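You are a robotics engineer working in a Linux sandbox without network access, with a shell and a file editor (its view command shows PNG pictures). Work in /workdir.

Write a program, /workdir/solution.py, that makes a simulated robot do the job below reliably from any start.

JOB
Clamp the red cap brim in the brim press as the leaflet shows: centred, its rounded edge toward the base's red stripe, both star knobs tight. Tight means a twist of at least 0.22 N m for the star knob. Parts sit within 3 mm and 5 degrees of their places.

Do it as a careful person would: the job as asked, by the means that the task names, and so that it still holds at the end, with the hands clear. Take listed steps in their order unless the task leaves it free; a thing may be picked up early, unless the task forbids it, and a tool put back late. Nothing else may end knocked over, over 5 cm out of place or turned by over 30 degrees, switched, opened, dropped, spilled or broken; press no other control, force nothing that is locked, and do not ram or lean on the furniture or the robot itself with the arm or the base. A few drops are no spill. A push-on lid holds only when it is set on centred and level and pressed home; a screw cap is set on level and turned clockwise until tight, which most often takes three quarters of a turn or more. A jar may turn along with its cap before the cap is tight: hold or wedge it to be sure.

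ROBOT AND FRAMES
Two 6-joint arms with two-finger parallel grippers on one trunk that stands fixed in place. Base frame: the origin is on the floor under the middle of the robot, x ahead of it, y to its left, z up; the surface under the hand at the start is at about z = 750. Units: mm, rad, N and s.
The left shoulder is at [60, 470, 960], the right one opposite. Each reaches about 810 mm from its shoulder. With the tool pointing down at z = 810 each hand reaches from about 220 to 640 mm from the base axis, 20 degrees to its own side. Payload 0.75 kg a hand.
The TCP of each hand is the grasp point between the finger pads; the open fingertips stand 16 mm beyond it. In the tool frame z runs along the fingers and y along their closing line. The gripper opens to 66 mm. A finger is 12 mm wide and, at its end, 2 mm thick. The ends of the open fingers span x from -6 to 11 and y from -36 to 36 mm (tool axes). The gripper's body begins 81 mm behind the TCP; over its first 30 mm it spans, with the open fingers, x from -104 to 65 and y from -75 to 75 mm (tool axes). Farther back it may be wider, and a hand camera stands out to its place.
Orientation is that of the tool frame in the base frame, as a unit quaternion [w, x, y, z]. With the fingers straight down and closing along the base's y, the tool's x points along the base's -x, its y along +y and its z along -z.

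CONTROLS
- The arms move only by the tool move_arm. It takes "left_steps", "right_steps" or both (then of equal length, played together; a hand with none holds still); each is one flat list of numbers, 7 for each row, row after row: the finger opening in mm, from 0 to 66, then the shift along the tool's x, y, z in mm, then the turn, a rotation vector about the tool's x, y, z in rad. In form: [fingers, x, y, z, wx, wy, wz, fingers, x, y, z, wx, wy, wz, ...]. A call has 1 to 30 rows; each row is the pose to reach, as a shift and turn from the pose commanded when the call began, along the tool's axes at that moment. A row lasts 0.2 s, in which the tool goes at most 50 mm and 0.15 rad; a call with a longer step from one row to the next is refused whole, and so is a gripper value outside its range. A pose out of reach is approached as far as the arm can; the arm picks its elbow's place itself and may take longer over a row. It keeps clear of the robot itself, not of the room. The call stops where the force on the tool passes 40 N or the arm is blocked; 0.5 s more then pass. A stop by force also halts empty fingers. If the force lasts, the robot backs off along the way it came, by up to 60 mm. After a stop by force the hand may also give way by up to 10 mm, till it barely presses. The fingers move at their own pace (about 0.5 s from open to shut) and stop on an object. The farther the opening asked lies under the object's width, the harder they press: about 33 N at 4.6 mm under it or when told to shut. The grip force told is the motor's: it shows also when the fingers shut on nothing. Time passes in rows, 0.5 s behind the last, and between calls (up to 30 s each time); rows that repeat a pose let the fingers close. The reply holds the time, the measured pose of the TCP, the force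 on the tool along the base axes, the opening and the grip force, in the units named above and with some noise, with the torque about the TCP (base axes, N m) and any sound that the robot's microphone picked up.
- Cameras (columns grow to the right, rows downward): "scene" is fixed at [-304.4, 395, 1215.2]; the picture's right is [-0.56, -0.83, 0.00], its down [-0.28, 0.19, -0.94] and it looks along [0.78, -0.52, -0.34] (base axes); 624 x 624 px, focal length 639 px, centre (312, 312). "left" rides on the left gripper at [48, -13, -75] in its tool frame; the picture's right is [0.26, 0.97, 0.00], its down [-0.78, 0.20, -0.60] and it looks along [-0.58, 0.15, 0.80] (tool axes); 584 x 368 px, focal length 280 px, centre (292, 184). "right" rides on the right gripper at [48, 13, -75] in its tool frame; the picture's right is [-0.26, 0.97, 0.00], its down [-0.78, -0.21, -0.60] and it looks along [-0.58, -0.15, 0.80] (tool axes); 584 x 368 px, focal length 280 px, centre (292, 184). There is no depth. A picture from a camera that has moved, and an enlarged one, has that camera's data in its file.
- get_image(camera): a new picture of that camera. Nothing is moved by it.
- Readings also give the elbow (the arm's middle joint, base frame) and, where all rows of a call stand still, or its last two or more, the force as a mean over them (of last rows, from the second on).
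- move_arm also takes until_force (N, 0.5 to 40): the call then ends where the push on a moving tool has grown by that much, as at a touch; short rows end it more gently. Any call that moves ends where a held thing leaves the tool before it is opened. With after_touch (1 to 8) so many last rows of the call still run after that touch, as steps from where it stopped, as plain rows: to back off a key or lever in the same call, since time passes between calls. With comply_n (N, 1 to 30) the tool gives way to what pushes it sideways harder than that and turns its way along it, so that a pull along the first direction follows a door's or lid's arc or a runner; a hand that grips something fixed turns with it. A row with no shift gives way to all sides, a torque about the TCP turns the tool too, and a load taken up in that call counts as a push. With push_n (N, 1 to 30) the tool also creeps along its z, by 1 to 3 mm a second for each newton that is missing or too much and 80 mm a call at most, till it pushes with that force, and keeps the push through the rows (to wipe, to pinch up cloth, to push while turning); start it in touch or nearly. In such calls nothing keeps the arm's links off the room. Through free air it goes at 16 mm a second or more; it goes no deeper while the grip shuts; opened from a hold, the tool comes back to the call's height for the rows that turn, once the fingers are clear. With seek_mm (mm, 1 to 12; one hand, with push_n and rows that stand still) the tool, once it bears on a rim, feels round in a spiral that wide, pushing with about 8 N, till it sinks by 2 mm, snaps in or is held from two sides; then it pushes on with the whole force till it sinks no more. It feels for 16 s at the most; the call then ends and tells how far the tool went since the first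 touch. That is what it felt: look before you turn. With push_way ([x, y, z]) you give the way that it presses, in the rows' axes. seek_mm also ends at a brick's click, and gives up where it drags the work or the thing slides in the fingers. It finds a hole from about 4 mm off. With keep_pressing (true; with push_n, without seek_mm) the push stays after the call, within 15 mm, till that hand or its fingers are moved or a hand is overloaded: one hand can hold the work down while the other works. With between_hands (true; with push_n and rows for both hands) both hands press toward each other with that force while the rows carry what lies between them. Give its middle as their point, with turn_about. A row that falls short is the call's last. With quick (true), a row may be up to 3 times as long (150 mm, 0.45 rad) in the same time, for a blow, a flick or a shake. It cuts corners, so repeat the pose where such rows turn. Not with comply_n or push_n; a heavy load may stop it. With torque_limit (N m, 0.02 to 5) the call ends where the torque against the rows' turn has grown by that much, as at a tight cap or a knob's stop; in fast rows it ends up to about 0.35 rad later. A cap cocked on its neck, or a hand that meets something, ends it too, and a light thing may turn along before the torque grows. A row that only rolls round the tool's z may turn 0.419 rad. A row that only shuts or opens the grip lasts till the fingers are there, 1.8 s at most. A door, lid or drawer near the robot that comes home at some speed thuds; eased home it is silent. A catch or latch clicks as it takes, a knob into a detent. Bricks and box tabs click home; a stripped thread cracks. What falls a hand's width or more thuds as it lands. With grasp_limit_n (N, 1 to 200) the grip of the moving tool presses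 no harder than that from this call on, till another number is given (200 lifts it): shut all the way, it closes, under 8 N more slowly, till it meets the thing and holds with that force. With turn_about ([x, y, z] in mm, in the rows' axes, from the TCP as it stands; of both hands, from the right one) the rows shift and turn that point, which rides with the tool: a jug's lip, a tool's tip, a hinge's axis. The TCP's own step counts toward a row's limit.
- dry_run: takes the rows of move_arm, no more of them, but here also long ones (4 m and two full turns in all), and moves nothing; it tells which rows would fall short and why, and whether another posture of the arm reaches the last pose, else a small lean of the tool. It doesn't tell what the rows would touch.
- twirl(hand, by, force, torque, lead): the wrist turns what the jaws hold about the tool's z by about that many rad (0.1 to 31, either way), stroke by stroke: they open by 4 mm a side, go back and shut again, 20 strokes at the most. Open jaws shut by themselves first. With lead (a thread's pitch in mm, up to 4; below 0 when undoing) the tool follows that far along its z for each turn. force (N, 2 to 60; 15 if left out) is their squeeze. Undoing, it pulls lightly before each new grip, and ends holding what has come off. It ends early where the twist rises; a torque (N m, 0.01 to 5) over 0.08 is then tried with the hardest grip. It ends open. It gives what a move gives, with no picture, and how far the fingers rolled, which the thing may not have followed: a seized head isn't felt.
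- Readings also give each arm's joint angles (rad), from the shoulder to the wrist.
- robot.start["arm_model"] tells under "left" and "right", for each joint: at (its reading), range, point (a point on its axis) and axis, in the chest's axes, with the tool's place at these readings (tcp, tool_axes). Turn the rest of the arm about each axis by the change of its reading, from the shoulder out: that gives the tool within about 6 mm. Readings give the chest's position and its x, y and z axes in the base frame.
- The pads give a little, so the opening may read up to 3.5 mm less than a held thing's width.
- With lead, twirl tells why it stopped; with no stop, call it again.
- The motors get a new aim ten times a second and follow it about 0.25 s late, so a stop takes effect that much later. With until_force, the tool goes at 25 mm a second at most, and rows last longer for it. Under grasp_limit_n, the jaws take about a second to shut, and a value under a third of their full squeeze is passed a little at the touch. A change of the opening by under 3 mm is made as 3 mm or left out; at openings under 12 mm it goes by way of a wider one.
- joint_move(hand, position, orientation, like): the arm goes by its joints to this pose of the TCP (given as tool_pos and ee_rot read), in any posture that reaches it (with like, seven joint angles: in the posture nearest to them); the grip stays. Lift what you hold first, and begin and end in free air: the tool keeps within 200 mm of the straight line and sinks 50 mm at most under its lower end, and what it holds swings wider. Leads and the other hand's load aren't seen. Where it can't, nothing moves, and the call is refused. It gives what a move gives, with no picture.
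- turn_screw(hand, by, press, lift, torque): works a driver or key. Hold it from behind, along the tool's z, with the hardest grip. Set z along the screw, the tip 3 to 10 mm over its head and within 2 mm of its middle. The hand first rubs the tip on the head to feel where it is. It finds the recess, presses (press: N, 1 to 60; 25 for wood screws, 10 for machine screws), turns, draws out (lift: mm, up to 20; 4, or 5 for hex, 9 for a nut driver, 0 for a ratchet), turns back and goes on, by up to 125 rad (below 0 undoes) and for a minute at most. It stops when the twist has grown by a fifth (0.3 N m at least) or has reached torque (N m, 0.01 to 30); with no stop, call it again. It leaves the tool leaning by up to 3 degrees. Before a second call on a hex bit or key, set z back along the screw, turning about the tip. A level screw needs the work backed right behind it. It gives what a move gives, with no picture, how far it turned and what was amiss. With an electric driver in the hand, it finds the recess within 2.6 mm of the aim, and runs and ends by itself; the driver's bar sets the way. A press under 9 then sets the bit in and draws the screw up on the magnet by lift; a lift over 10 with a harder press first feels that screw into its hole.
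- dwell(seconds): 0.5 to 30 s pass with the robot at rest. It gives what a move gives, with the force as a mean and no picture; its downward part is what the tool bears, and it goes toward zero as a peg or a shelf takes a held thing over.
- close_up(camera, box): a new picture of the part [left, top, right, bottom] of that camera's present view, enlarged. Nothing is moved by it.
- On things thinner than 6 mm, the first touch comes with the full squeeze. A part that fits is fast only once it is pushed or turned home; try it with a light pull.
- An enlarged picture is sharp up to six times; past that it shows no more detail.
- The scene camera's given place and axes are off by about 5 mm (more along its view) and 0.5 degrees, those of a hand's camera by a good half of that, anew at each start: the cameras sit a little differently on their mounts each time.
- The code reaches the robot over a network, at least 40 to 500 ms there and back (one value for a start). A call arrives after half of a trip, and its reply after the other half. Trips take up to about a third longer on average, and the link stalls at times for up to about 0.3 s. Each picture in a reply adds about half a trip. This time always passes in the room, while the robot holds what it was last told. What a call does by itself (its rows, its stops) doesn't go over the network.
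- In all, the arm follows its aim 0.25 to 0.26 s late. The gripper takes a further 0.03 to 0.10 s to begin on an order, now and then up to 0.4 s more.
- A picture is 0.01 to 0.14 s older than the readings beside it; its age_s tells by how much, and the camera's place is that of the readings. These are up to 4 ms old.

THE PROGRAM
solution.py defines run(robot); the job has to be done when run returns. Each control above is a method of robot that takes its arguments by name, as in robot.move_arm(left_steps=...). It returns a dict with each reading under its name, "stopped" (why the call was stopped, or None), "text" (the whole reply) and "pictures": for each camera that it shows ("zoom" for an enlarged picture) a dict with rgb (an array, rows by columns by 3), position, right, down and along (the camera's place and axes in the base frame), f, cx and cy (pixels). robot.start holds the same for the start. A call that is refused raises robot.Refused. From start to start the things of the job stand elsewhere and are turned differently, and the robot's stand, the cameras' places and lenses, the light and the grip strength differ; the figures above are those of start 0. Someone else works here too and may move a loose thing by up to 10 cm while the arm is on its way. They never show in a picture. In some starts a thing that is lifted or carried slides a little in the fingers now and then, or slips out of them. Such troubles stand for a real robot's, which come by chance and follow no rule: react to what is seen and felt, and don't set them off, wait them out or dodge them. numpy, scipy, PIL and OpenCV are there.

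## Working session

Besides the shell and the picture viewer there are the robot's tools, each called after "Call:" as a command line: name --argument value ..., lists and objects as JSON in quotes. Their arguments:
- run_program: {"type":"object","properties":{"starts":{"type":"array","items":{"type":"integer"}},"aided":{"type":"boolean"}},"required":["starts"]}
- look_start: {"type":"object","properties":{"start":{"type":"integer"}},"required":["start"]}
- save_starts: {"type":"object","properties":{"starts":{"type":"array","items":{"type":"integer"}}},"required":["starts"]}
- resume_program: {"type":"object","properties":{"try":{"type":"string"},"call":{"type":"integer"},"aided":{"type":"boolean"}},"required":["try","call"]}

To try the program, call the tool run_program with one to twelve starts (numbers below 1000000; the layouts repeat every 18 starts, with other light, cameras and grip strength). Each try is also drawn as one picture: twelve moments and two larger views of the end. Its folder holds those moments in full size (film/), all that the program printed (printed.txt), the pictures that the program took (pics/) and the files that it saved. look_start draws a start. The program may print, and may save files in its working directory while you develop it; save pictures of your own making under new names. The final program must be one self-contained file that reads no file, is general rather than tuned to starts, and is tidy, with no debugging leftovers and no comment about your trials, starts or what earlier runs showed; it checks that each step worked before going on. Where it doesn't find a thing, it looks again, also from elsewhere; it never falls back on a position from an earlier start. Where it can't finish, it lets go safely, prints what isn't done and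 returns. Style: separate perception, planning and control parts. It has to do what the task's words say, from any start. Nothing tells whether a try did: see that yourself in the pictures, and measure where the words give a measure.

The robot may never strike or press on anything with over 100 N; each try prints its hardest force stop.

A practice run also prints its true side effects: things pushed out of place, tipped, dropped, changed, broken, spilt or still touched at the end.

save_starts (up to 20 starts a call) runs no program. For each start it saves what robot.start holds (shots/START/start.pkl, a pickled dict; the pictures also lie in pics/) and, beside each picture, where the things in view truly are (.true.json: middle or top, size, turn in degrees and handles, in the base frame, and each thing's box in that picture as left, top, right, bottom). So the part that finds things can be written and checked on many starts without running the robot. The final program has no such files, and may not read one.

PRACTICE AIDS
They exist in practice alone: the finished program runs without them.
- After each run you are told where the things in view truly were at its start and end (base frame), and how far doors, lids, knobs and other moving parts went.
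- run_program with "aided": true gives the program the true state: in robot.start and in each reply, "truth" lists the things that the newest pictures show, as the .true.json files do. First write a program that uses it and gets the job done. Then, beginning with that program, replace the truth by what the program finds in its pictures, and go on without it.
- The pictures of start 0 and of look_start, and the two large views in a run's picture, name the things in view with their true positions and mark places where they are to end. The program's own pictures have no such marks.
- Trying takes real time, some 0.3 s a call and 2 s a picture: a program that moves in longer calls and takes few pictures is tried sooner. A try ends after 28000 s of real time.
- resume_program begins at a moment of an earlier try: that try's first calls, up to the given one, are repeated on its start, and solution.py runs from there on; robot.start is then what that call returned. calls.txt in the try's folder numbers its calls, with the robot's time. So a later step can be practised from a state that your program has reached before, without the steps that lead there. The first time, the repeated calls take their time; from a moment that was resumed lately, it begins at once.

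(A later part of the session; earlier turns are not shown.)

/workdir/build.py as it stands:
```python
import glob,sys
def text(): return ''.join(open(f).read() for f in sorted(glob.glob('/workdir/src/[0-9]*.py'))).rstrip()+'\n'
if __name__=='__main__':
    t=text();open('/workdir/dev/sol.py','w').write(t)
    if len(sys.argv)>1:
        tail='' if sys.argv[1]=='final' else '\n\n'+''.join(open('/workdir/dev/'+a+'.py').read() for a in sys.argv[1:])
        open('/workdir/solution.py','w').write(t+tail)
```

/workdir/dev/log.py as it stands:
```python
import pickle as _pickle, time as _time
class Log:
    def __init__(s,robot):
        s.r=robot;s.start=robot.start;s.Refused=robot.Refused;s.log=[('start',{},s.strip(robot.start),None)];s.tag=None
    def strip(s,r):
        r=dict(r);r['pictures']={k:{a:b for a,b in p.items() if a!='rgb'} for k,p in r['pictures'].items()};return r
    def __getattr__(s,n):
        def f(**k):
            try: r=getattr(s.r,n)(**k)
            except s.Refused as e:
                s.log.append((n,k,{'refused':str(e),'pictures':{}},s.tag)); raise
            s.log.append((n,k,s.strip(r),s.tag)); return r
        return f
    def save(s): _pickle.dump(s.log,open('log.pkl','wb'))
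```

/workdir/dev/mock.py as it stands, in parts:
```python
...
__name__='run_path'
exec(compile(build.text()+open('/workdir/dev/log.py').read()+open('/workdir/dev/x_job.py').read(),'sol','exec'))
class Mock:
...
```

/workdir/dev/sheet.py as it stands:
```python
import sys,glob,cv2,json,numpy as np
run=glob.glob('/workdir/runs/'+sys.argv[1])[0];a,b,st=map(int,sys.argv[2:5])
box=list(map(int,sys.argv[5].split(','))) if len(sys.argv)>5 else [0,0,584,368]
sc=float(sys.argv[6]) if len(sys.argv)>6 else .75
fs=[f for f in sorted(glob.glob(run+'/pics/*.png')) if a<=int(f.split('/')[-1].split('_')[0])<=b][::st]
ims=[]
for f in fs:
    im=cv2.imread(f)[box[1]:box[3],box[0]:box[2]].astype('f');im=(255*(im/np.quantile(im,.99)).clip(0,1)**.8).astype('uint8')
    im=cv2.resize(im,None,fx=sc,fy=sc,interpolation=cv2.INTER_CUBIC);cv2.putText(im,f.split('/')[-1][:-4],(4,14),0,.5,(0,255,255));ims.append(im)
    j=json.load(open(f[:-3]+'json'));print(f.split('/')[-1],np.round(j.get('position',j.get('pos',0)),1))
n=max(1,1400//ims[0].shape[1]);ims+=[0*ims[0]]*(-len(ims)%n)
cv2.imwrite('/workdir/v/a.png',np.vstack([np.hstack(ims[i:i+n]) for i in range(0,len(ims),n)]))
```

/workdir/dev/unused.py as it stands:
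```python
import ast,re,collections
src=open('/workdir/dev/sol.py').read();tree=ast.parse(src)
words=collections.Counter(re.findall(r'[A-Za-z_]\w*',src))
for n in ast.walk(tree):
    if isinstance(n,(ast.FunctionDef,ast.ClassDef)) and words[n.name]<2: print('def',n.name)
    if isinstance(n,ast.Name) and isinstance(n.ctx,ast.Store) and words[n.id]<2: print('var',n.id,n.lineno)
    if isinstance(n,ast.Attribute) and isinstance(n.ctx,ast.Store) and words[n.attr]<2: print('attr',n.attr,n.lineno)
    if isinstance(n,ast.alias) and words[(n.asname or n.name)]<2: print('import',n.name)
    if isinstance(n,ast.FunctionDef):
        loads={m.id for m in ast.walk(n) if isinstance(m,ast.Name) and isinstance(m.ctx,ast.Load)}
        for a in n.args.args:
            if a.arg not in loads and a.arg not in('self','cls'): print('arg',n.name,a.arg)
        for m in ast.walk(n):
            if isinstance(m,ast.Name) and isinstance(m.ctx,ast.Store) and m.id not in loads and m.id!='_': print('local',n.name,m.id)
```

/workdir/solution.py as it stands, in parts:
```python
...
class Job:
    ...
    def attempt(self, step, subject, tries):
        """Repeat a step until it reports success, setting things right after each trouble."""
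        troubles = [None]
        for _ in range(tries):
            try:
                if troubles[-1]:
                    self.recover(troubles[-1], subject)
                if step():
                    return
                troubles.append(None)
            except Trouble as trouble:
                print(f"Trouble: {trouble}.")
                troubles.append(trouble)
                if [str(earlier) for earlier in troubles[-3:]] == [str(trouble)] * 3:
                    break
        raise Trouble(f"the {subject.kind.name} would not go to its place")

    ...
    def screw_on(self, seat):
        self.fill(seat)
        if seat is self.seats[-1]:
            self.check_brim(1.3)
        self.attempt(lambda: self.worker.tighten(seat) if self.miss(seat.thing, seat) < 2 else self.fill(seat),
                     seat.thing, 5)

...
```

View /workdir/v/a.png

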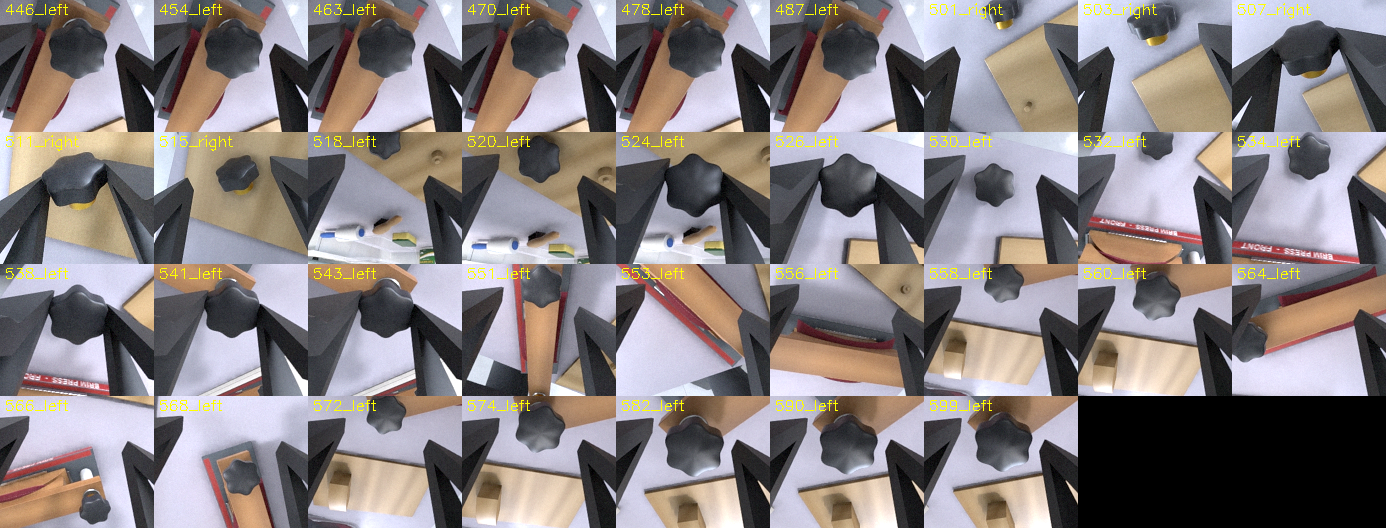

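```bash
cd /workdir; python dev/sheet.py 035_start273 340 432 1 150,30,430,270 0.55 | wc -l; cp v/a.png v/b.png; ls runs/035_start278/pics | grep png | tr '\n' ' ' | sed 's/.png//g;s/_right/r/g;s/_left/l/g' | cut -c440-1400
```

```text
31
 268r 270r 275r 277r 279r 281r 284r 286r 288r 293r 295r 297r 299r 301r 304r 306r 308r 313r 315r 317r 325r 327r 330r 332r 334r 342r 352r 360r 369r 378r 386r 395r 404r 420r 422r 426r 428r 430r 432r 434r 438r 441r 445r 447r 451r 453r 455r 458r 460r 464r 466r 470r 472r 474r 478r 480r 485r 487r 489r 493r 495r 497r 505r 507r 510r 512r 514r 521r 529r 538r 546r 554r 563r 571r 580r 596r 598r 600r 602r 604r 
```

View /workdir/v/b.png

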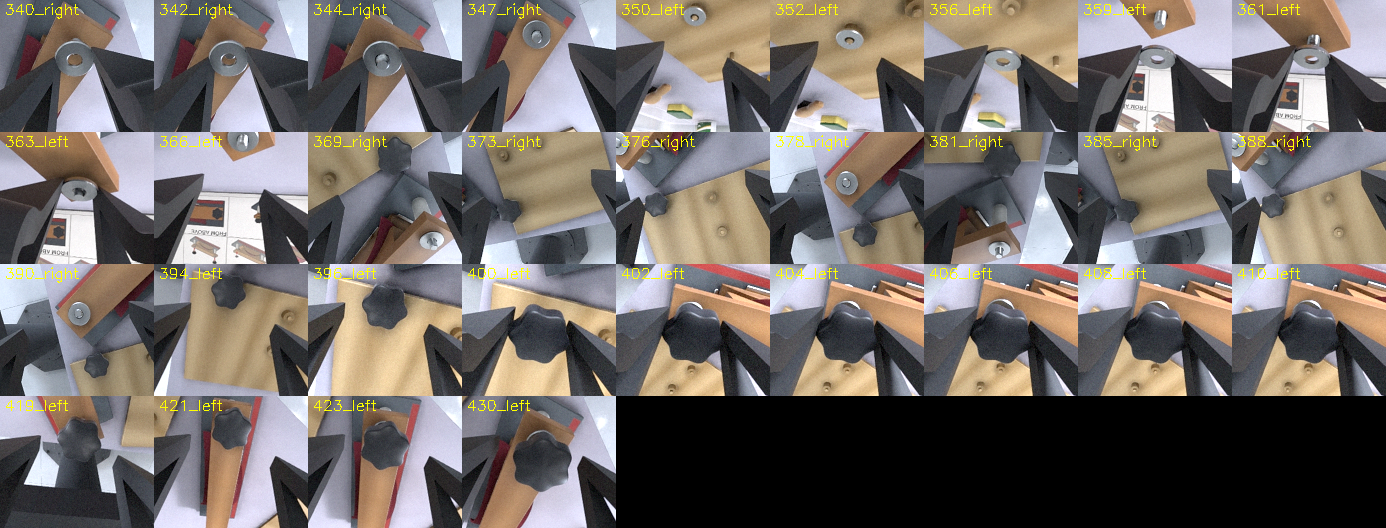

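```bash
cd /workdir; python - <<'E'
import cv2,numpy as np
def L(r,n):
    im=cv2.imread(f'runs/{r}/pics/{n}.png').astype('f');im=(255*(im/np.quantile(im,.99)).clip(0,1)**.8).astype('uint8')[0:260,70:514];cv2.putText(im,r[-3:]+' '+n,(4,14),0,.5,(0,255,255));return im
a=[L('035_start273',n) for n in('369_right','381_right','560_left')]+[L('035_start278',n+'_right') for n in('426','428','434','441','447','458','466','474','480')]
cv2.imwrite('v/a.png',np.vstack([np.hstack(a[i:i+3]) for i in range(0,12,3)]))
E
sed -n 205,290p src/30_vision.py
```

```text
@dataclass
class Fit:
    """A fitted pose. A twist x from it costs x'Hx / 2 - g'x, with H information and g pull."""
    pose: np.ndarray
    information: np.ndarray = field(default_factory=lambda: np.zeros((6, 6)))
    pull: np.ndarray = field(default_factory=lambda: np.zeros(6))
    points: int = 0        # points of the rim in view
    match: float = 0.0     # the share of them that lie on an edge
    detail: float = 0.0    # that share among the points of the inner edges
    enough: float = 0.55

    @property
    def merit(self):
        """For choosing between fits of one thing in one picture."""
        return self.match + 0.5 * self.detail

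    @property
    def good(self):
        return self.points >= 20 and self.match >= self.enough


def search(kind, sights, T, spread, colours):
    """The best pose that the covariance allows: by the rim and these colours, or without any by all edges."""
    outlines = [Outline(kind, T, sight, 260) for sight in sights]
    outlines = [outline for outline in outlines if outline.rim.sum() > 5]
    if not outlines:
        return T
    extent = max(np.ptp(outline.pixels, axis=0).min() for outline in outlines)
    for outline in outlines if colours else ():
        outline.keep(outline.rim)
        outline.place(T)
    slopes = np.vstack([outline.slopes for outline in outlines])
    root = np.linalg.cholesky(spread)
    motion = (slopes @ root).T @ (slopes @ root) / len(slopes)
    blur = np.sqrt(np.trace(motion))
    if blur < 1.0:
        return T
    top = int(np.clip(np.log2(min(blur / 2, extent / 7) + 1e-9), 0, 3))
    draw = np.random.default_rng(0).standard_normal
    trials = np.vstack([np.zeros(6), draw((int(np.clip(100 * (blur / 2 ** top) ** 2, 200, 3000)), 6))])
    for level in np.repeat(np.arange(top, -1, -1), 2):
        poses = T @ nudge(trials @ root.T)
        merit = sum(outline.evidence(colours, poses, level) for outline in outlines)
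        best = trials[np.argsort(0.5 * (trials ** 2).sum(1) - 150 * merit / len(slopes))[:20]]
        jitter = np.linalg.cholesky(np.linalg.inv(4 * np.eye(6) + motion / (0.45 * 2 ** level) ** 2))
        trials = np.vstack([best, np.repeat(best, 15, 0) + draw((300, 6)) @ jitter.T])
    return T @ nudge(root @ best[0])


def fit(kind, sights, guess, spread, by_colour=True):
    """Fit a thing's edges to the pictures, from a guess with this covariance of twist."""
    T = search(kind, sights, guess, spread, kind.colours if by_colour else ())
    stiffness = np.linalg.inv(spread)
    for reach in (2.0, 1.5, 1.2, 1.0, 1.0):
        if reach in (2.0, 1.2):
            outlines = [Outline(kind, T, sight, 700) for sight in sights]
            for outline in outlines:
                outline.keep(outline.view.is_free(outline.pixels))
        result, counts = Fit(T), np.zeros(4, int)
        for outline in (outline for outline in outlines if len(outline.points)):
            outline.place(T)
            slack = max(1.0, 0.25 * np.median(outline.scale))
            miss, clear = outline.view.edges_near(outline.pixels, outline.normals, reach * slack)
            weight = clear * np.where(outline.rim, 1, 0.5) / (1 + (miss / (0.6 * reach * slack)) ** 2) ** 2
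            weight /= (0.4 * slack) ** 2 * max(1, weight.sum() / 25)
            terms = np.c_[outline.slopes, miss, outline.rim]
            sums = terms.T @ (terms * weight[:, None])
            sums -= np.outer(sums[7], sums[7]) / (sums[7, 7] + HALO ** -2)
            result.information += sums[:6, :6]
            result.pull += sums[:6, 6]
            on_edge = (clear > 0) & (np.abs(miss) < 0.9 * slack)
            counts += np.sum([outline.rim, ~outline.rim, outline.rim & on_edge, ~outline.rim & on_edge], 1)
        result.points, (result.match, result.detail) = counts[0], counts[2:] / np.maximum(counts[:2], 1)
        if kind.round:
            result.information[5] = result.information[:, 5] = result.pull[5] = 0
        T = T @ nudge(np.linalg.solve(result.information + stiffness,
                                      result.pull - stiffness @ offset(guess, T)))
    return result


def colour_match(kind, sights, T):
    """How well the visible surface of a thing at pose T shows the colours it should."""
    points, normals = kind.surface
    agreed, counted = np.zeros((2, len(kind.coats)))
    for sight in sights:
```

View /workdir/v/a.png

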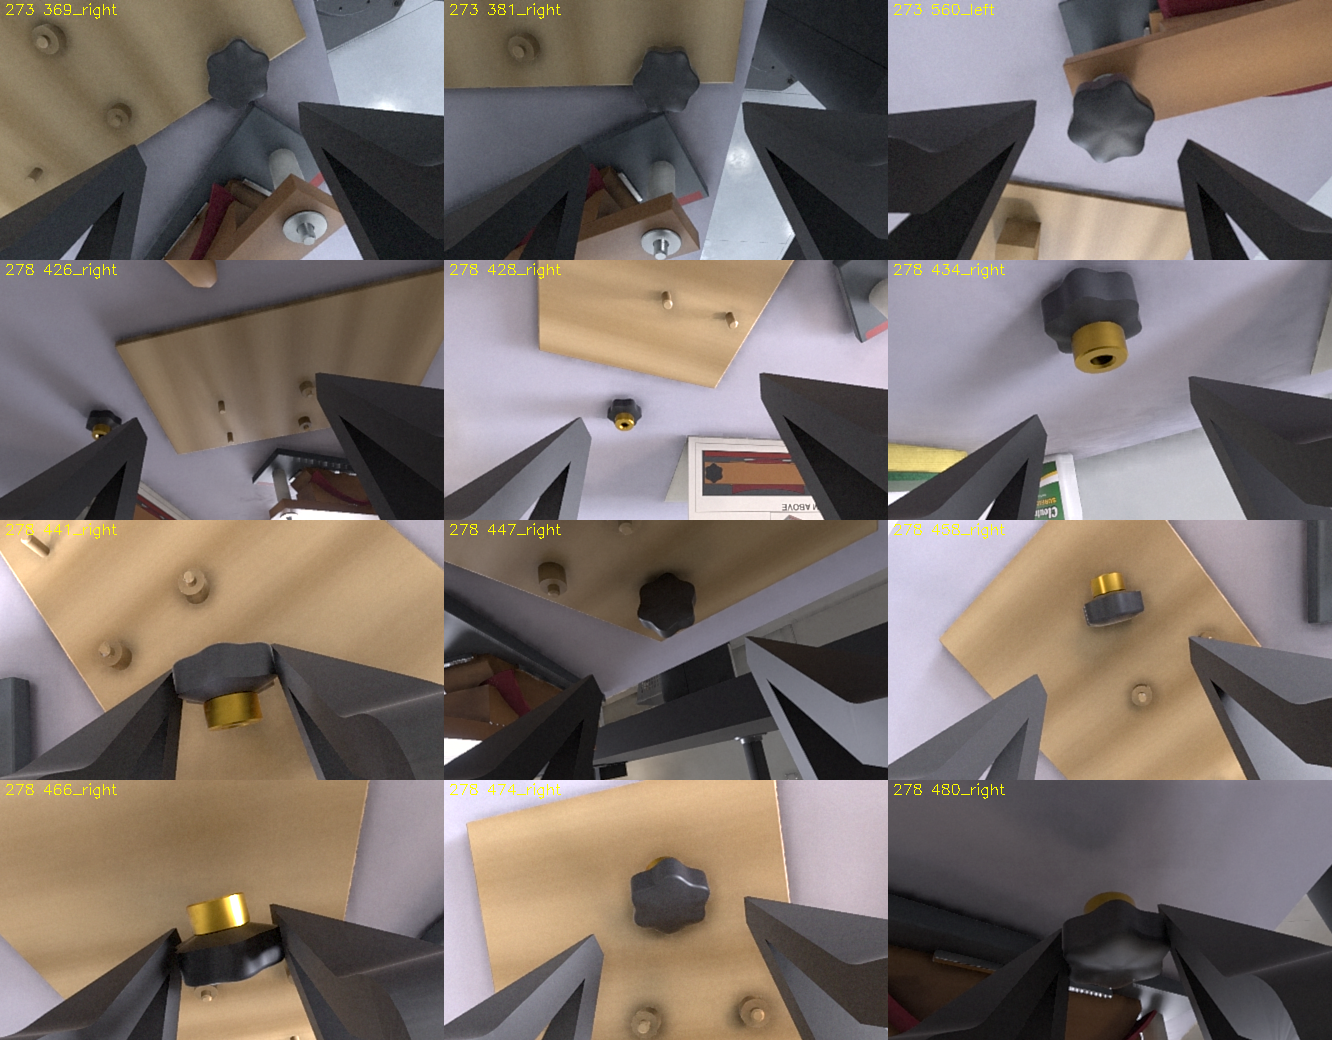

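```bash
cd /workdir; python - <<'E'
import sys
sys.path.insert(0,'/workdir/dev'); from ed import *
sub('70',"""                if [str(earlier) for earlier in troubles[-3:]] == [str(trouble)] * 3:
""","""                if not isinstance(trouble, Lost) and list(map(str, troubles[-3:])) == [str(trouble)] * 3:
""")
sub('70',"""                     seat.thing, 5)""","""                     seat.thing, 7)""")
E
python build.py final; cp solution.py final_v3.py; python dev/unused.py; awk 'length>120' solution.py | wc -l; diff final_v2.py final_v3.py; cd dev; OMP_NUM_THREADS=1 python mock.py 14 | grep -v "twist rose" | cut -c1-200
```

```text
def run
0
1849c1849
<     UPRIGHT_REACH, DRAG_REACH = 560.0, 640.0   # from the shoulder, with the tool upright and leant
---
>     UPRIGHT_REACH, DRAG_REACH = 560.0, 675.0   # from the shoulder, with the tool upright and leant
1850a1851,1852
>     CELL = (10, 10, 0.07)                      # within which states count as the same
>     MISSES = ((8, 0, 0), (-8, 0, 0), (0, 8, 0), (0, -8, 0))   # by which a drag may end off its aim
1857c1859,1860
<         self.gap = ndimage.distance_transform_edt(terrain.known & (terrain.heights < TABLE + 2)) * TABLE_GRID.cell
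---
>         bare = terrain.known & (terrain.heights < TABLE + 2)
>         self.gap = (ndimage.distance_transform_edt(bare) - ndimage.distance_transform_edt(~bare)) * TABLE_GRID.cell
1871a1875
>         """How far the base keeps from other things and the table's edge; below 0 it juts over them."""
1876c1880,1881
<         total = np.maximum(25 - self.clearance(states), 0) / 15
---
>         gap = self.clearance(states)
>         total = np.maximum(25 - gap, 0) / 15 + np.maximum(-5 - gap, 0)
1888c1893
<             cost += np.maximum(beyond - (10 if seat.kind is KNOB else 110), 0)
---
>             cost += 3 * np.maximum(beyond - (10 if seat.kind is KNOB else 110), 0)
1894a1900,1917
>     def fan_out(self, states, tightest):
>         """All drags from these states that keep this clearance: whence, stud and shift, the state after, the cost."""
>         index, stud, way = (a.ravel() for a in np.meshgrid(
>             np.arange(len(states)), (-STUD_X, STUD_X), np.arange(24) * WHOLE / 24))
>         states, cost, step = states[index], np.zeros(len(index)), self.STEP * np.c_[np.cos(way), np.sin(way)]
>         hands, found = np.ones((len(states), len(HANDS)), bool), []
>         for count in range(1, 22):
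>             ways = (states[:, :2] + self.lever(states, stud))[:, None] - self.shoulders
>             outward = (unit(ways) * unit(step)[:, None]).sum(-1)
>             hands &= norm(ways) < self.DRAG_REACH - 40 * outward ** 2
>             states = self.drawn(states, stud, step)
>             gap = self.clearance(states)
>             cost = cost + self.STEP / 200 + (np.maximum(22 - gap, 0) / 25) ** 2
>             fine = (gap >= tightest) & hands.any(1)
>             index, states, cost, stud, step, hands = (a[fine] for a in (index, states, cost, stud, step, hands))
>             found += [(index, np.c_[stud, count * step], states, cost)] * (count > 2)
>         return (np.concatenate(parts) for parts in zip(*found))
> 
1896,1897c1919,1920
<         """First drags (stud's x, shift) of the best plans of up to three drags, each costing `fee`; None is to stay."""
<         states, spent, firsts = start[None], np.zeros(1), np.zeros((1, 3))
---
>         """First drags (stud's x, shift) of the best plans, each drag costing `fee`; None is to stay."""
>         states, spent, firsts, tried = start[None], np.zeros(1), np.zeros((1, 3)), []
1900,1915c1923,1925
<         for depth in range(3):
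<             index, stud, way = (a.ravel() for a in np.meshgrid(
<                 np.arange(len(states)), (-STUD_X, STUD_X), np.arange(24) * WHOLE / 24))
<             states, spent, firsts, found = states[index], spent[index] + fee, firsts[index], []
<             step = self.STEP * np.c_[np.cos(way), np.sin(way)]
<             hands = np.ones((len(states), len(HANDS)), bool)
<             for count in range(1, 22):
<                 hands &= norm((states[:, :2] + self.lever(states, stud))[:, None] - self.shoulders) < self.DRAG_REACH
<                 states = self.drawn(states, stud, step)
<                 gap = self.clearance(states)
<                 spent = spent + self.STEP / 200 + (np.maximum(22 - gap, 0) / 25) ** 2
<                 firsts = firsts if depth else np.c_[stud, count * step]
<                 fine = (gap >= tightest) & hands.any(1)
<                 states, spent, firsts, stud, step, hands = (a[fine] for a in (states, spent, firsts, stud, step, hands))
<                 found += [(states, spent, firsts)] * (count > 2)
<             states, spent, firsts = (np.concatenate(parts) for parts in zip(*found))
---
>         for depth in range(7):
>             index, drags, states, cost = self.fan_out(states, tightest)
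>             spent, firsts = spent[index] + cost + fee, firsts[index] if depth else drags
1917,1921c1927,1934
<             order = order[np.unique(np.round(states[order] / (8, 8, 0.06)), axis=0, return_index=True)[1]]
<             states, spent, firsts = states[order], spent[order], firsts[order]
<             plans.append((spent + self.awkwardness(states), firsts))
<             order = np.unique(np.r_[np.argsort(plans[-1][0])[:100], np.arange(0, len(spent), len(spent) // 250 + 1)])
<             states, spent, firsts = states[order], spent[order], firsts[order]
---
>             cells, kept = np.unique(np.round(states[order] / self.CELL) @ (1e6, 1e3, 1), return_index=True)
>             states, spent, firsts = (a[order[kept]] for a in (states, spent, firsts))
>             totals = spent + np.mean([self.awkwardness(states + miss) for miss in self.MISSES], 0)
>             plans.append((totals, firsts))
>             hopeful = spent + fee < min(totals.min(initial=np.inf) for totals, _ in plans)
>             order = np.flatnonzero(hopeful & ~np.isin(cells, tried))
>             order = order[np.argsort(spent[order])[:1200]]
>             states, spent, firsts, tried = states[order], spent[order], firsts[order], np.r_[tried, cells[order]]
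2461,2463c2474,2476
<         lead, count = BasePlanner.LEAD * (swing @ unit(step)) * swing, np.ceil(norm(step) / 20)
<         for share in np.minimum(np.arange(1, count + 3) / count, 1):
<             goal = share * step + lead
---
>         lead, gone, count = BasePlanner.LEAD * (swing @ unit(step)) * swing, np.zeros(2), np.ceil(norm(step) / 20)
>         for share in np.minimum(np.arange(1, count + 4) / count, 1):
>             goal = gone + lead + (share * step - gone) * (1 if share < 1 else 0.6)   # the base creeps on at the end
2466c2479
<             if norm(step - gone) < 6 or arm.reading("opening") < 3 or not arm.in_step:
---
>             if (step - gone) @ unit(step) < 6 or arm.reading("opening") < 3 or not arm.in_step:
2639c2652
<                 if [str(earlier) for earlier in troubles[-3:]] == [str(trouble)] * 3:
---
>                 if not isinstance(trouble, Lost) and list(map(str, troubles[-3:])) == [str(trouble)] * 3:
2742c2755
<         worker, base, fees = self.worker, self.base, iter(1.5 * 1.4 ** np.arange(12))
---
>         worker, base, fees = self.worker, self.base, iter(1.5 * 1.25 ** np.arange(12))
2796c2809
<                      seat.thing, 5)
---
>                      seat.thing, 7)
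14 Dl Dl Dl lowL0 briL0 sleR15 sleR15 uppR0 wasR15 wasR0 knoR0* knoL0 T0.2 knoR52* knoR0 T0.3 | 160 calls 88 pics 357s cpu 22s
```

Call:
run_program --starts '[290,291,292,295,298,299,302,303,314,320]'

```text
start 290: the program ran to its end; ended at 1063 s after 545 calls; force stops 0; side effects: none; picture: runs/037_start290/film.png
truly, at the start (base frame, mm): press base middle [397.0, 67.0, 796.0], turned -19.0 degrees; lower mould middle [280.0, 342.0, 783.0], turned 96.0 degrees; cap brim middle [477.0, 322.0, 788.0], turned -79.0 degrees; upper mould middle [429.0, -222.0, 780.0], turned 3.0 degrees; stop sleeve middle [501.0, -128.0, 785.0], turned -119.0 degrees; washer middle [402.0, -103.0, 769.0], turned -87.0 degrees; stop sleeve middle [550.0, -163.0, 785.0], turned -174.0 degrees; washer middle [405.0, -158.0, 769.0], turned -87.0 degrees; star knob middle [347.0, -99.0, 771.0], turned 31.0 degrees; star knob middle [325.0, -162.0, 771.0], turned -87.0 degrees; brim board middle [418.0, 310.0, 777.0], turned -79.0 degrees; clamp board middle [425.0, -162.0, 761.0], turned -87.0 degrees; brim press leaflet middle [719.0, 98.0, 883.0], turned -87.0 degrees
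truly, at the end (base frame, mm): press base middle [357.0, 20.0, 796.0], turned 27.0 degrees; lower mould middle [357.0, 20.0, 789.0], turned -153.0 degrees; cap brim middle [355.0, 24.0, 798.0], turned 27.0 degrees; upper mould middle [356.0, 20.0, 810.0], turned 28.0 degrees; stop sleeve middle [258.0, -31.0, 791.0], turned -57.0 degrees; washer middle [257.0, -31.0, 833.0], turned -15.0 degrees; stop sleeve middle [456.0, 72.0, 791.0], turned 157.0 degrees; washer middle [456.0, 72.0, 833.0], turned 60.0 degrees; star knob middle [258.0, -31.0, 847.0], turned 34.0 degrees; star knob middle [456.0, 72.0, 847.0], turned -133.0 degrees; box lid middle [563.0, 558.0, 850.0], turned -88.0 degrees; brim board middle [419.0, 310.0, 777.0], turned -79.0 degrees; cap brush middle [509.0, -378.0, 766.0], turned -62.0 degrees; baseball cap middle [594.0, 554.0, 824.0], its own corners [[465.0, 634.0, 788.0], [465.0, 491.0, 777.0], [673.0, 480.0, 810.0], [670.0, 616.0, 832.0]], 71% lying open; baseball cap middle [572.0, 564.0, 799.0], its own corners [[423.0, 630.0, 765.0], [433.0, 480.0, 763.0], [643.0, 488.0, 765.0], [700.0, 657.0, 812.0]], 68% lying open; lint roller roll middle [522.0, -557.0, 776.0], turned to 0.0 degrees (shut 0.0, open 360.0)
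truly, parts that move: lint roller roll turns from 0 (shut) to 360 (open) degrees: 0 at the start, 0 to 0 on the way, 0 at the end
Trouble: the washer is not where it should be.
The brim is clamped.

start 291: the program ran to its end; ended at 1165 s after 556 calls; force stops 0; side effects: none; picture: runs/037_start291/film.png
truly, at the start (base frame, mm): press base middle [473.0, 55.0, 796.0], turned 180.0 degrees; lower mould middle [364.0, 341.0, 783.0], turned -132.0 degrees; cap brim middle [529.0, 365.0, 788.0], turned -85.0 degrees; upper mould middle [426.0, -176.0, 780.0], turned 4.0 degrees; stop sleeve middle [518.0, -91.0, 785.0], turned -66.0 degrees; washer middle [397.0, -57.0, 769.0], turned -86.0 degrees; stop sleeve middle [448.0, -83.0, 785.0], turned -64.0 degrees; washer middle [401.0, -112.0, 769.0], turned -86.0 degrees; star knob middle [585.0, -58.0, 765.0], turned 6.0 degrees; star knob middle [315.0, -47.0, 771.0], turned -87.0 degrees; clamp board middle [421.0, -116.0, 761.0], turned -86.0 degrees; cap brush middle [559.0, -328.0, 766.0], turned -62.0 degrees
truly, at the end (base frame, mm): press base middle [395.0, 85.0, 796.0], turned -149.0 degrees; lower mould middle [395.0, 85.0, 789.0], turned -149.0 degrees; cap brim middle [395.0, 81.0, 798.0], turned -149.0 degrees; upper mould middle [395.0, 85.0, 810.0], turned -149.0 degrees; stop sleeve middle [299.0, 27.0, 791.0], turned -12.0 degrees; washer middle [298.0, 27.0, 833.0], turned -104.0 degrees; washer middle [490.0, 143.0, 833.0], turned -110.0 degrees; star knob middle [491.0, 143.0, 847.0], turned -159.0 degrees; star knob middle [299.0, 27.0, 847.0], turned -118.0 degrees; brim board middle [469.0, 360.0, 777.0], turned -85.0 degrees; box lid middle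 [613.0, 608.0, 850.0], turned -88.0 degrees; lint roller roll middle [572.0, -507.0, 776.0], turned to 0.0 degrees (shut 0.0, open 360.0); lint roller middle [565.0, -558.0, 776.0], turned 82.0 degrees; cap brush middle [559.0, -328.0, 766.0], turned -62.0 degrees
truly, parts that move: lint roller roll turns from 0 (shut) to 360 (open) degrees: 0 at the start, 0 to 0 on the way, 0 at the end
The brim is clamped.

start 292: the program ran to its end; ended at 1001 s after 484 calls; force stops 0; side effects: none; picture: runs/037_start292/film.png
truly, at the start (base frame, mm): press base middle [349.0, 113.0, 796.0], turned -112.0 degrees; lower mould middle [259.0, 390.0, 783.0], turned -146.0 degrees; cap brim middle [430.0, 365.0, 788.0], turned -90.0 degrees; upper mould middle [365.0, -195.0, 780.0], turned 0.0 degrees; stop sleeve middle [295.0, -132.0, 785.0], turned 46.0 degrees; washer middle [345.0, -75.0, 769.0], turned -90.0 degrees; stop sleeve middle [521.0, -36.0, 777.0], turned -56.0 degrees; washer middle [345.0, -130.0, 769.0], turned -90.0 degrees; star knob middle [430.0, -95.0, 771.0], turned -176.0 degrees; star knob middle [209.0, -117.0, 763.0], turned 72.0 degrees; clamp board middle [365.0, -135.0, 761.0], turned -90.0 degrees; cap brush middle [459.0, -328.0, 766.0], turned -62.0 degrees; brim board middle [370.0, 365.0, 777.0], turned -90.0 degrees
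truly, at the end (base frame, mm): press base middle [331.0, 27.0, 796.0], turned -160.0 degrees; lower mould middle [332.0, 27.0, 789.0], turned -160.0 degrees; cap brim middle [332.0, 22.0, 798.0], turned -160.0 degrees; upper mould middle [332.0, 27.0, 810.0], turned 20.0 degrees; stop sleeve middle [227.0, -11.0, 791.0], turned 67.0 degrees; washer middle [226.0, -11.0, 833.0], turned -53.0 degrees; stop sleeve middle [437.0, 65.0, 791.0], turned -20.0 degrees; washer middle [436.0, 65.0, 833.0], turned 126.0 degrees; star knob middle [226.0, -11.0, 847.0], turned 177.0 degrees; star knob middle [437.0, 65.0, 847.0], turned 85.0 degrees; brim board middle [370.0, 365.0, 777.0], turned -90.0 degrees; box lid middle [513.0, 608.0, 850.0], turned -88.0 degrees; lint roller roll middle [472.0, -507.0, 776.0], turned to 0.0 degrees (shut 0.0, open 360.0); cap brush middle [459.0, -328.0, 766.0], turned -62.0 degrees; lint roller middle [465.0, -558.0, 776.0], turned 82.0 degrees; baseball cap middle [544.0, 604.0, 824.0], its own corners [[415.0, 684.0, 788.0], [415.0, 541.0, 777.0], [623.0, 530.0, 810.0], [620.0, 666.0, 832.0]], 71% lying open
truly, parts that move: lint roller roll turns from 0 (shut) to 360 (open) degrees: 0 at the start, 0 to 0 on the way, 0 at the end; spray bottle trigger turns from 0 (shut) to 20 (open) degrees: -0 at the start, -0 to -0 on the way, -0 at the end
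The brim is clamped.

start 295: the program ran to its end; ended at 607 s after 267 calls; force stops 0; side effects: none; picture: runs/037_start295/film.png
truly, at the start (base frame, mm): press base middle [560.0, 68.0, 796.0], turned -115.0 degrees; lower mould middle [385.0, 303.0, 783.0], turned 70.0 degrees; cap brim middle [542.0, 322.0, 788.0], turned -92.0 degrees; upper mould middle [463.0, -248.0, 780.0], turned 1.0 degrees; stop sleeve middle [480.0, -161.0, 785.0], turned -14.0 degrees; washer middle [442.0, -128.0, 769.0], turned -89.0 degrees; stop sleeve middle [566.0, -192.0, 785.0], turned -143.0 degrees; washer middle [442.0, -183.0, 769.0], turned -89.0 degrees; star knob middle [272.0, -118.0, 763.0], turned 46.0 degrees; star knob middle [327.0, -184.0, 771.0], turned 130.0 degrees; clamp board middle [463.0, -188.0, 761.0], turned -89.0 degrees; brim board middle [482.0, 325.0, 777.0], turned -92.0 degrees
truly, at the end (base frame, mm): 
truly, parts that move: lint roller roll turns from 0 (shut) to 360 (open) degrees: 0 at the start, 0 to 0 on the way, 0 at the end
Trouble: the right arm was stopped: stopped in row 5 (right hand): the held thing left the tool; the commanded pose is now the measured one.
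Trouble: no hand can turn the upper mould upright.
Trouble: no hand can turn the upper mould upright.
Trouble: no hand can turn the upper mould upright.
Giving up: the upper mould would not go to its place.
Not done: upper mould, washer, washer, star knob, star knob.

start 298: the program ran to its end; ended at 1300 s after 531 calls; force stops 0; side effects: none; picture: runs/037_start298/film.png
truly, at the start (base frame, mm): press base middle [447.0, 76.0, 796.0], turned 152.0 degrees; lower mould middle [384.0, 285.0, 783.0], turned 45.0 degrees; cap brim middle [530.0, 312.0, 788.0], turned -96.0 degrees; upper mould middle [446.0, -223.0, 780.0], turned 4.0 degrees; stop sleeve middle [379.0, -107.0, 785.0], turned -73.0 degrees; washer middle [419.0, -104.0, 769.0], turned -86.0 degrees; stop sleeve middle [615.0, -96.0, 760.0], turned 94.0 degrees; washer middle [422.0, -159.0, 769.0], turned -86.0 degrees; star knob middle [316.0, -107.0, 771.0], turned 16.0 degrees; star knob middle [342.0, -164.0, 771.0], turned -86.0 degrees; clamp board middle [443.0, -163.0, 761.0], turned -86.0 degrees; brim board middle [470.0, 319.0, 777.0], turned -96.0 degrees; cap brush middle [559.0, -378.0, 766.0], turned -62.0 degrees
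truly, at the end (base frame, mm): press base middle [415.0, 68.0, 796.0], turned -142.0 degrees; lower mould middle [415.0, 69.0, 789.0], turned 38.0 degrees; cap brim middle [418.0, 66.0, 798.0], turned -142.0 degrees; upper mould middle [415.0, 69.0, 810.0], turned -142.0 degrees; stop sleeve middle [326.0, 1.0, 791.0], turned -37.0 degrees; washer middle [326.0, 1.0, 833.0], turned -92.0 degrees; stop sleeve middle [503.0, 136.0, 791.0], turned 141.0 degrees; washer middle [504.0, 136.0, 833.0], turned -38.0 degrees; star knob middle [504.0, 137.0, 847.0], turned 16.0 degrees; star knob middle [326.0, 0.0, 847.0], turned -92.0 degrees; brim board middle [470.0, 319.0, 777.0], turned -96.0 degrees; box lid middle [613.0, 558.0, 850.0], turned -88.0 degrees; cap brush middle [559.0, -378.0, 766.0], turned -62.0 degrees; baseball cap middle [644.0, 555.0, 824.0], its own corners [[515.0, 634.0, 788.0], [515.0, 491.0, 777.0], [723.0, 480.0, 810.0], [720.0, 616.0, 832.0]], 71% lying open; lint roller roll middle [572.0, -557.0, 776.0], turned to 0.0 degrees (shut 0.0, open 360.0)
truly, parts that move: lint roller roll turns from 0 (shut) to 360 (open) degrees: 0 at the start, 0 to 0 on the way, 0 at the end
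Trouble: the fingers closed to 0 mm at the washer.
The brim is clamped.

start 299: the program ran to its end; ended at 1116 s after 555 calls; force stops 0; side effects: none; picture: runs/037_start299/film.png
truly, at the start (base frame, mm): press base middle [477.0, 172.0, 796.0], turned 16.0 degrees; lower mould middle [318.0, 429.0, 779.0], turned -95.0 degrees; cap brim middle [530.0, 365.0, 788.0], turned -90.0 degrees; upper mould middle [465.0, -195.0, 780.0], turned 0.0 degrees; stop sleeve middle [588.0, -39.0, 777.0], turned 31.0 degrees; washer middle [445.0, -75.0, 769.0], turned -90.0 degrees; stop sleeve middle [623.0, -79.0, 777.0], turned -94.0 degrees; washer middle [445.0, -130.0, 769.0], turned -90.0 degrees; star knob middle [330.0, -75.0, 771.0], turned 38.0 degrees; star knob middle [253.0, -127.0, 763.0], turned 96.0 degrees; brim board middle [470.0, 365.0, 777.0], turned -90.0 degrees; clamp board middle [465.0, -135.0, 761.0], turned -90.0 degrees; box lid middle [613.0, 608.0, 850.0], turned -88.0 degrees
truly, at the end (base frame, mm): press base middle [391.0, 94.0, 796.0], turned 36.0 degrees; lower mould middle [391.0, 94.0, 789.0], turned -144.0 degrees; cap brim middle [389.0, 97.0, 798.0], turned 36.0 degrees; upper mould middle [391.0, 95.0, 810.0], turned -144.0 degrees; stop sleeve middle [481.0, 160.0, 791.0], turned 110.0 degrees; washer middle [481.0, 160.0, 833.0], turned -48.0 degrees; stop sleeve middle [300.0, 28.0, 791.0], turned -30.0 degrees; washer middle [300.0, 28.0, 833.0], turned -82.0 degrees; star knob middle [481.0, 160.0, 847.0], turned 9.0 degrees; star knob middle [300.0, 28.0, 847.0], turned 72.0 degrees; brim board middle [470.0, 365.0, 777.0], turned -90.0 degrees; box lid middle [613.0, 608.0,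 850.0], turned -88.0 degrees; lint roller roll middle [572.0, -507.0, 776.0], turned to 0.0 degrees (shut 0.0, open 360.0); cap brush middle [559.0, -328.0, 766.0], turned -62.0 degrees; lint roller middle [565.0, -558.0, 776.0], turned 82.0 degrees
truly, parts that move: lint roller roll turns from 0 (shut) to 360 (open) degrees: 0 at the start, 0 to 0 on the way, 0 at the end
Trouble: the right arm was stopped: stopped in row 6 (right hand): the held thing left the tool; the commanded pose is now the measured one.
The brim is clamped.

start 302: the program ran to its end; ended at 1241 s after 614 calls; force stops 0; side effects: none; picture: runs/037_start302/film.png
truly, at the start (base frame, mm): press base middle [432.0, 11.0, 796.0], turned -152.0 degrees; lower mould middle [356.0, 231.0, 783.0], turned -3.0 degrees; cap brim middle [508.0, 221.0, 788.0], turned -95.0 degrees; upper mould middle [465.0, -295.0, 780.0], turned 0.0 degrees; stop sleeve middle [500.0, -231.0, 785.0], turned -72.0 degrees; washer middle [445.0, -175.0, 769.0], turned -90.0 degrees; stop sleeve middle [599.0, -157.0, 785.0], turned -32.0 degrees; washer middle [445.0, -230.0, 769.0], turned -90.0 degrees; star knob middle [339.0, -120.0, 768.0], turned 2.0 degrees; star knob middle [309.0, -226.0, 763.0], turned -160.0 degrees; brim board middle [448.0, 226.0, 777.0], turned -95.0 degrees; clamp board middle [465.0, -235.0, 761.0], turned -90.0 degrees
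truly, at the end (base frame, mm): press base middle [371.0, -7.0, 796.0], turned 127.0 degrees; lower mould middle [372.0, -7.0, 789.0], turned -53.0 degrees; cap brim middle [366.0, -9.0, 798.0], turned 127.0 degrees; upper mould middle [371.0, -7.0, 810.0], turned 127.0 degrees; stop sleeve middle [304.0, 82.0, 791.0], turned -35.0 degrees; washer middle [304.0, 82.0, 833.0], turned -54.0 degrees; stop sleeve middle [438.0, -97.0, 791.0], turned -59.0 degrees; washer middle [438.0, -97.0, 833.0], turned -128.0 degrees; star knob middle [439.0, -97.0, 847.0], turned -109.0 degrees; star knob middle [304.0, 82.0, 847.0], turned -73.0 degrees; box lid middle [613.0, 508.0, 850.0], turned -88.0 degrees; cap brush middle [559.0, -428.0, 766.0], turned -62.0 degrees; baseball cap middle [644.0, 504.0, 824.0], its own corners [[515.0, 584.0, 788.0], [515.0, 441.0, 777.0], [723.0, 430.0, 810.0], [720.0, 566.0, 832.0]], 71% lying open; clamp board middle [465.0, -235.0, 761.0], turned -90.0 degrees; baseball cap middle [622.0, 514.0, 799.0], its own corners [[473.0, 580.0, 765.0], [483.0, 430.0, 763.0], [693.0, 438.0, 765.0], [750.0, 607.0, 812.0]], 68% lying open; baseball cap middle [619.0, 514.0, 796.0], its own corners [[483.0, 586.0, 756.0], [489.0, 432.0, 756.0], [697.0, 453.0, 764.0], [698.0, 588.0, 766.0]], 70% lying open
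truly, parts that move: lint roller roll turns from 0 (shut) to 360 (open) degrees: 0 at the start, 0 to 0 on the way, 0 at the end
The brim is clamped.

start 303: the program ran to its end; ended at 1369 s after 559 calls; force stops 0; side effects: none; picture: runs/037_start303/film.png
truly, at the start (base frame, mm): press base middle [397.0, 22.0, 796.0], turned -174.0 degrees; lower mould middle [265.0, 253.0, 783.0], turned 61.0 degrees; cap brim middle [413.0, 301.0, 788.0], turned -92.0 degrees; upper mould middle [217.0, -126.0, 776.0], turned 85.0 degrees; stop sleeve middle [513.0, -69.0, 760.0], turned 172.0 degrees; washer middle [345.0, -125.0, 769.0], turned -90.0 degrees; stop sleeve middle [397.0, -141.0, 785.0], turned -134.0 degrees; washer middle [345.0, -180.0, 769.0], turned -90.0 degrees; star knob middle [274.0, -161.0, 771.0], turned -162.0 degrees; star knob middle [353.0, -258.0, 771.0], turned -148.0 degrees; clamp board middle [365.0, -185.0, 761.0], turned -90.0 degrees; cap brush middle [459.0, -378.0, 766.0], turned -62.0 degrees; brim board middle [353.0, 304.0, 777.0], turned -92.0 degrees; brim press leaflet middle [683.0, 65.0, 883.0], turned -94.0 degrees
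truly, at the end (base frame, mm): press base middle [312.0, 20.0, 796.0], turned 141.0 degrees; lower mould middle [312.0, 19.0, 789.0], turned 141.0 degrees; cap brim middle [308.0, 15.0, 798.0], turned 141.0 degrees; upper mould middle [313.0, 19.0, 810.0], turned 140.0 degrees; stop sleeve middle [398.0, -52.0, 791.0], turned 107.0 degrees; washer middle [226.0, 90.0, 833.0], turned -83.0 degrees; stop sleeve middle [226.0, 91.0, 791.0], turned -83.0 degrees; washer middle [398.0, -52.0, 833.0], turned -68.0 degrees; star knob middle [399.0, -52.0, 847.0], turned -170.0 degrees; star knob middle [226.0, 91.0, 847.0], turned -163.0 degrees; box lid middle [513.0, 558.0, 850.0], turned -88.0 degrees; brim board middle [352.0, 304.0, 777.0], turned -92.0 degrees; cap brush middle [459.0, -378.0, 766.0], turned -62.0 degrees; baseball cap middle [522.0, 564.0, 799.0], its own corners [[373.0, 630.0, 765.0], [383.0, 480.0, 763.0], [593.0, 488.0, 765.0], [650.0, 657.0, 812.0]], 68% lying open; lint roller roll middle [472.0, -557.0, 776.0], turned to 0.0 degrees (shut 0.0, open 360.0); baseball cap middle [519.0, 564.0, 796.0], its own corners [[383.0, 636.0, 756.0], [389.0, 482.0, 756.0], [597.0, 503.0, 764.0], [598.0, 639.0, 766.0]], 70% lying open
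truly, parts that move: lint roller roll turns from 0 (shut) to 360 (open) degrees: 0 at the start, 0 to 0 on the way, 0 at the end
The brim is clamped.

start 314: the program ran to its end; ended at 1026 s after 500 calls; force stops 0; side effects: none; picture: runs/037_start314/film.png
truly, at the start (base frame, mm): press base middle [494.0, -26.0, 796.0], turned -165.0 degrees; lower mould middle [340.0, 217.0, 783.0], turned -44.0 degrees; cap brim middle [520.0, 207.0, 788.0], turned -88.0 degrees; upper mould middle [471.0, -334.0, 780.0], turned -4.0 degrees; stop sleeve middle [596.0, -155.0, 760.0], turned 178.0 degrees; washer middle [459.0, -213.0, 769.0], turned -94.0 degrees; stop sleeve middle [307.0, -199.0, 777.0], turned 9.0 degrees; washer middle [455.0, -268.0, 769.0], turned -94.0 degrees; star knob middle [379.0, -208.0, 771.0], turned -94.0 degrees; star knob middle [676.0, -285.0, 763.0], turned 13.0 degrees; clamp board middle [475.0, -274.0, 761.0], turned -94.0 degrees; brim board middle [460.0, 205.0, 777.0], turned -88.0 degrees
truly, at the end (base frame, mm): press base middle [404.0, -76.0, 796.0], turned 147.0 degrees; lower mould middle [404.0, -76.0, 789.0], turned -33.0 degrees; cap brim middle [400.0, -81.0, 798.0], turned 147.0 degrees; upper mould middle [404.0, -75.0, 810.0], turned -33.0 degrees; stop sleeve middle [310.0, -15.0, 791.0], turned -30.0 degrees; washer middle [498.0, -137.0, 833.0], turned -70.0 degrees; stop sleeve middle [499.0, -137.0, 791.0], turned -38.0 degrees; washer middle [310.0, -15.0, 833.0], turned -80.0 degrees; star knob middle [498.0, -136.0, 847.0], turned -88.0 degrees; star knob middle [310.0, -15.0, 847.0], turned -119.0 degrees; box lid middle [613.0, 458.0, 850.0], turned -88.0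 degrees; baseball cap middle [644.0, 454.0, 824.0], its own corners [[515.0, 534.0, 788.0], [515.0, 391.0, 777.0], [723.0, 380.0, 810.0], [720.0, 516.0, 832.0]], 71% lying open; clamp board middle [474.0, -275.0, 761.0], turned -94.0 degrees; baseball cap middle [622.0, 464.0, 799.0], its own corners [[473.0, 530.0, 765.0], [483.0, 380.0, 763.0], [693.0, 388.0, 765.0], [750.0, 557.0, 812.0]], 68% lying open; baseball cap middle [619.0, 464.0, 796.0], its own corners [[483.0, 536.0, 756.0], [489.0, 382.0, 756.0], [697.0, 403.0, 764.0], [698.0, 538.0, 766.0]], 70% lying open; cap brush middle [559.0, -478.0, 766.0], turned -62.0 degrees
truly, parts that move: lint roller roll turns from 0 (shut) to 360 (open) degrees: 0 at the start, 0 to 0 on the way, 0 at the end; spray bottle trigger turns from 0 (shut) to 20 (open) degrees: -0 at the start, -0 to -0 on the way, -0 at the end
Trouble: the right arm was stopped: stopped in row 5 (right hand): the arm was blocked; the commanded pose is now the measured one.
The brim is clamped.

start 320: the program ran to its end; ended at 866 s after 484 calls; force stops 0; side effects: none; picture: runs/037_start320/film.png
truly, at the start (base frame, mm): press base middle [432.0, 11.0, 796.0], turned -152.0 degrees; lower mould middle [355.0, 231.0, 783.0], turned -3.0 degrees; cap brim middle [508.0, 221.0, 788.0], turned -95.0 degrees; upper mould middle [465.0, -295.0, 780.0], turned 0.0 degrees; stop sleeve middle [500.0, -231.0, 785.0], turned -72.0 degrees; washer middle [445.0, -175.0, 769.0], turned -90.0 degrees; stop sleeve middle [599.0, -157.0, 785.0], turned -32.0 degrees; washer middle [445.0, -230.0, 769.0], turned -90.0 degrees; star knob middle [334.0, -136.0, 765.0], turned 27.0 degrees; star knob middle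 [309.0, -226.0, 763.0], turned -160.0 degrees; clamp board middle [465.0, -235.0, 761.0], turned -90.0 degrees; brim board middle [448.0, 227.0, 777.0], turned -95.0 degrees; cap brush middle [559.0, -428.0, 766.0], turned -62.0 degrees
truly, at the end (base frame, mm): press base middle [387.0, 4.0, 796.0], turned 131.0 degrees; lower mould middle [387.0, 5.0, 789.0], turned -49.0 degrees; cap brim middle [399.0, 4.0, 800.0], turned 152.0 degrees; upper mould middle [477.0, 96.0, 777.0], turned 145.0 degrees; stop sleeve middle [314.0, 89.0, 791.0], turned -43.0 degrees; washer middle [445.0, -175.0, 769.0], turned -90.0 degrees; stop sleeve middle [460.0, -81.0, 791.0], turned -23.0 degrees; washer middle [445.0, -230.0, 769.0], turned -90.0 degrees; star knob middle [334.0, -136.0, 765.0], turned 27.0 degrees; star knob middle [309.0, -226.0, 763.0], turned -160.0 degrees; box lid middle [613.0, 508.0, 850.0], turned -88.0 degrees; baseball cap middle [644.0, 505.0, 824.0], its own corners [[515.0, 584.0, 788.0], [515.0, 441.0, 777.0], [723.0, 430.0, 810.0], [720.0, 566.0, 832.0]], 71% lying open; cap brush middle [559.0, -428.0, 766.0], turned -62.0 degrees; baseball cap middle [622.0, 514.0, 799.0], its own corners [[473.0, 580.0, 765.0], [483.0, 430.0, 763.0], [693.0, 438.0, 765.0], [750.0, 607.0, 812.0]], 68% lying open; baseball cap middle [619.0, 514.0, 796.0], its own corners [[483.0, 586.0, 756.0], [489.0, 432.0, 756.0], [697.0, 453.0, 764.0], [698.0, 589.0, 766.0]], 70% lying open; brim board middle [449.0, 227.0, 777.0], turned -95.0 degrees
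truly, parts that move: lint roller roll turns from 0 (shut) to 360 (open) degrees: 0 at the start, 0 to 0 on the way, 0 at the end
Trouble: the upper mould catches on its way down.
Trouble: the upper mould catches on its way down.
Trouble: the upper mould cannot be set down as it is held.
Trouble: the upper mould cannot be set down as it is held.
Trouble: the upper mould cannot be set down as it is held.
Giving up: the upper mould would not go to its place.
Not done: upper mould, washer, washer, star knob, star knob.
```

```bash
cd /workdir; for s in 295 320; do ls runs/037_start$s/pics | grep png | tr '\n' ' ' | sed 's/.png//g;s/_right/r/g;s/_left/l/g' | cut -c250-1400; echo; done
```

```text
 181l 184l 186l 189l 191l 193l 196l 198l 200l 202l 206l 209l 211l 214l 216l 218l 222r 224r 228r 230r 232r 235r 237r 239r 241r 245r 247r 250r 254r 256r 258r 260r 264r 268l 270l 273r 275r 279r 286r 288r 290r 293r 296r 300r 302r 

 177l 179l 181l 185l 187l 189l 193r 195r 199r 201r 203r 206r 210r 212r 214r 218r 221r 223r 225r 227r 231r 233r 236r 238r 240r 244r 246r 248r 252r 254r 256r 258r 261r 263r 266r 269r 271r 273r 276r 278r 280r 282r 284r 288r 290r 293r 295r 297r 299r 302r 304r 307r 309r 311r 314r 316r 319r 321r 323r 325r 329r 331r 334r 336r 339r 341r 343r 345r 348r 350r 354r 356r 358r 361r 363r 366r 368r 370r 372r 375r 378r 380r 382r 384r 390r 392r 395r 397r 400r 402r 406r 408r 411r 413r 416r 418r 421r 423r 425r 428r 430r 433r 435r 437r 440r 442r 445r 447r 449r 451r 453r 456r 458r 461r 463r 465r 468r 470r 473r 475r 477r 479r 482r 484r 486r 489r 492r 494r 496r 498r 501r 503r 506r 508r 511r 513r 515r 517r 520r 
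```

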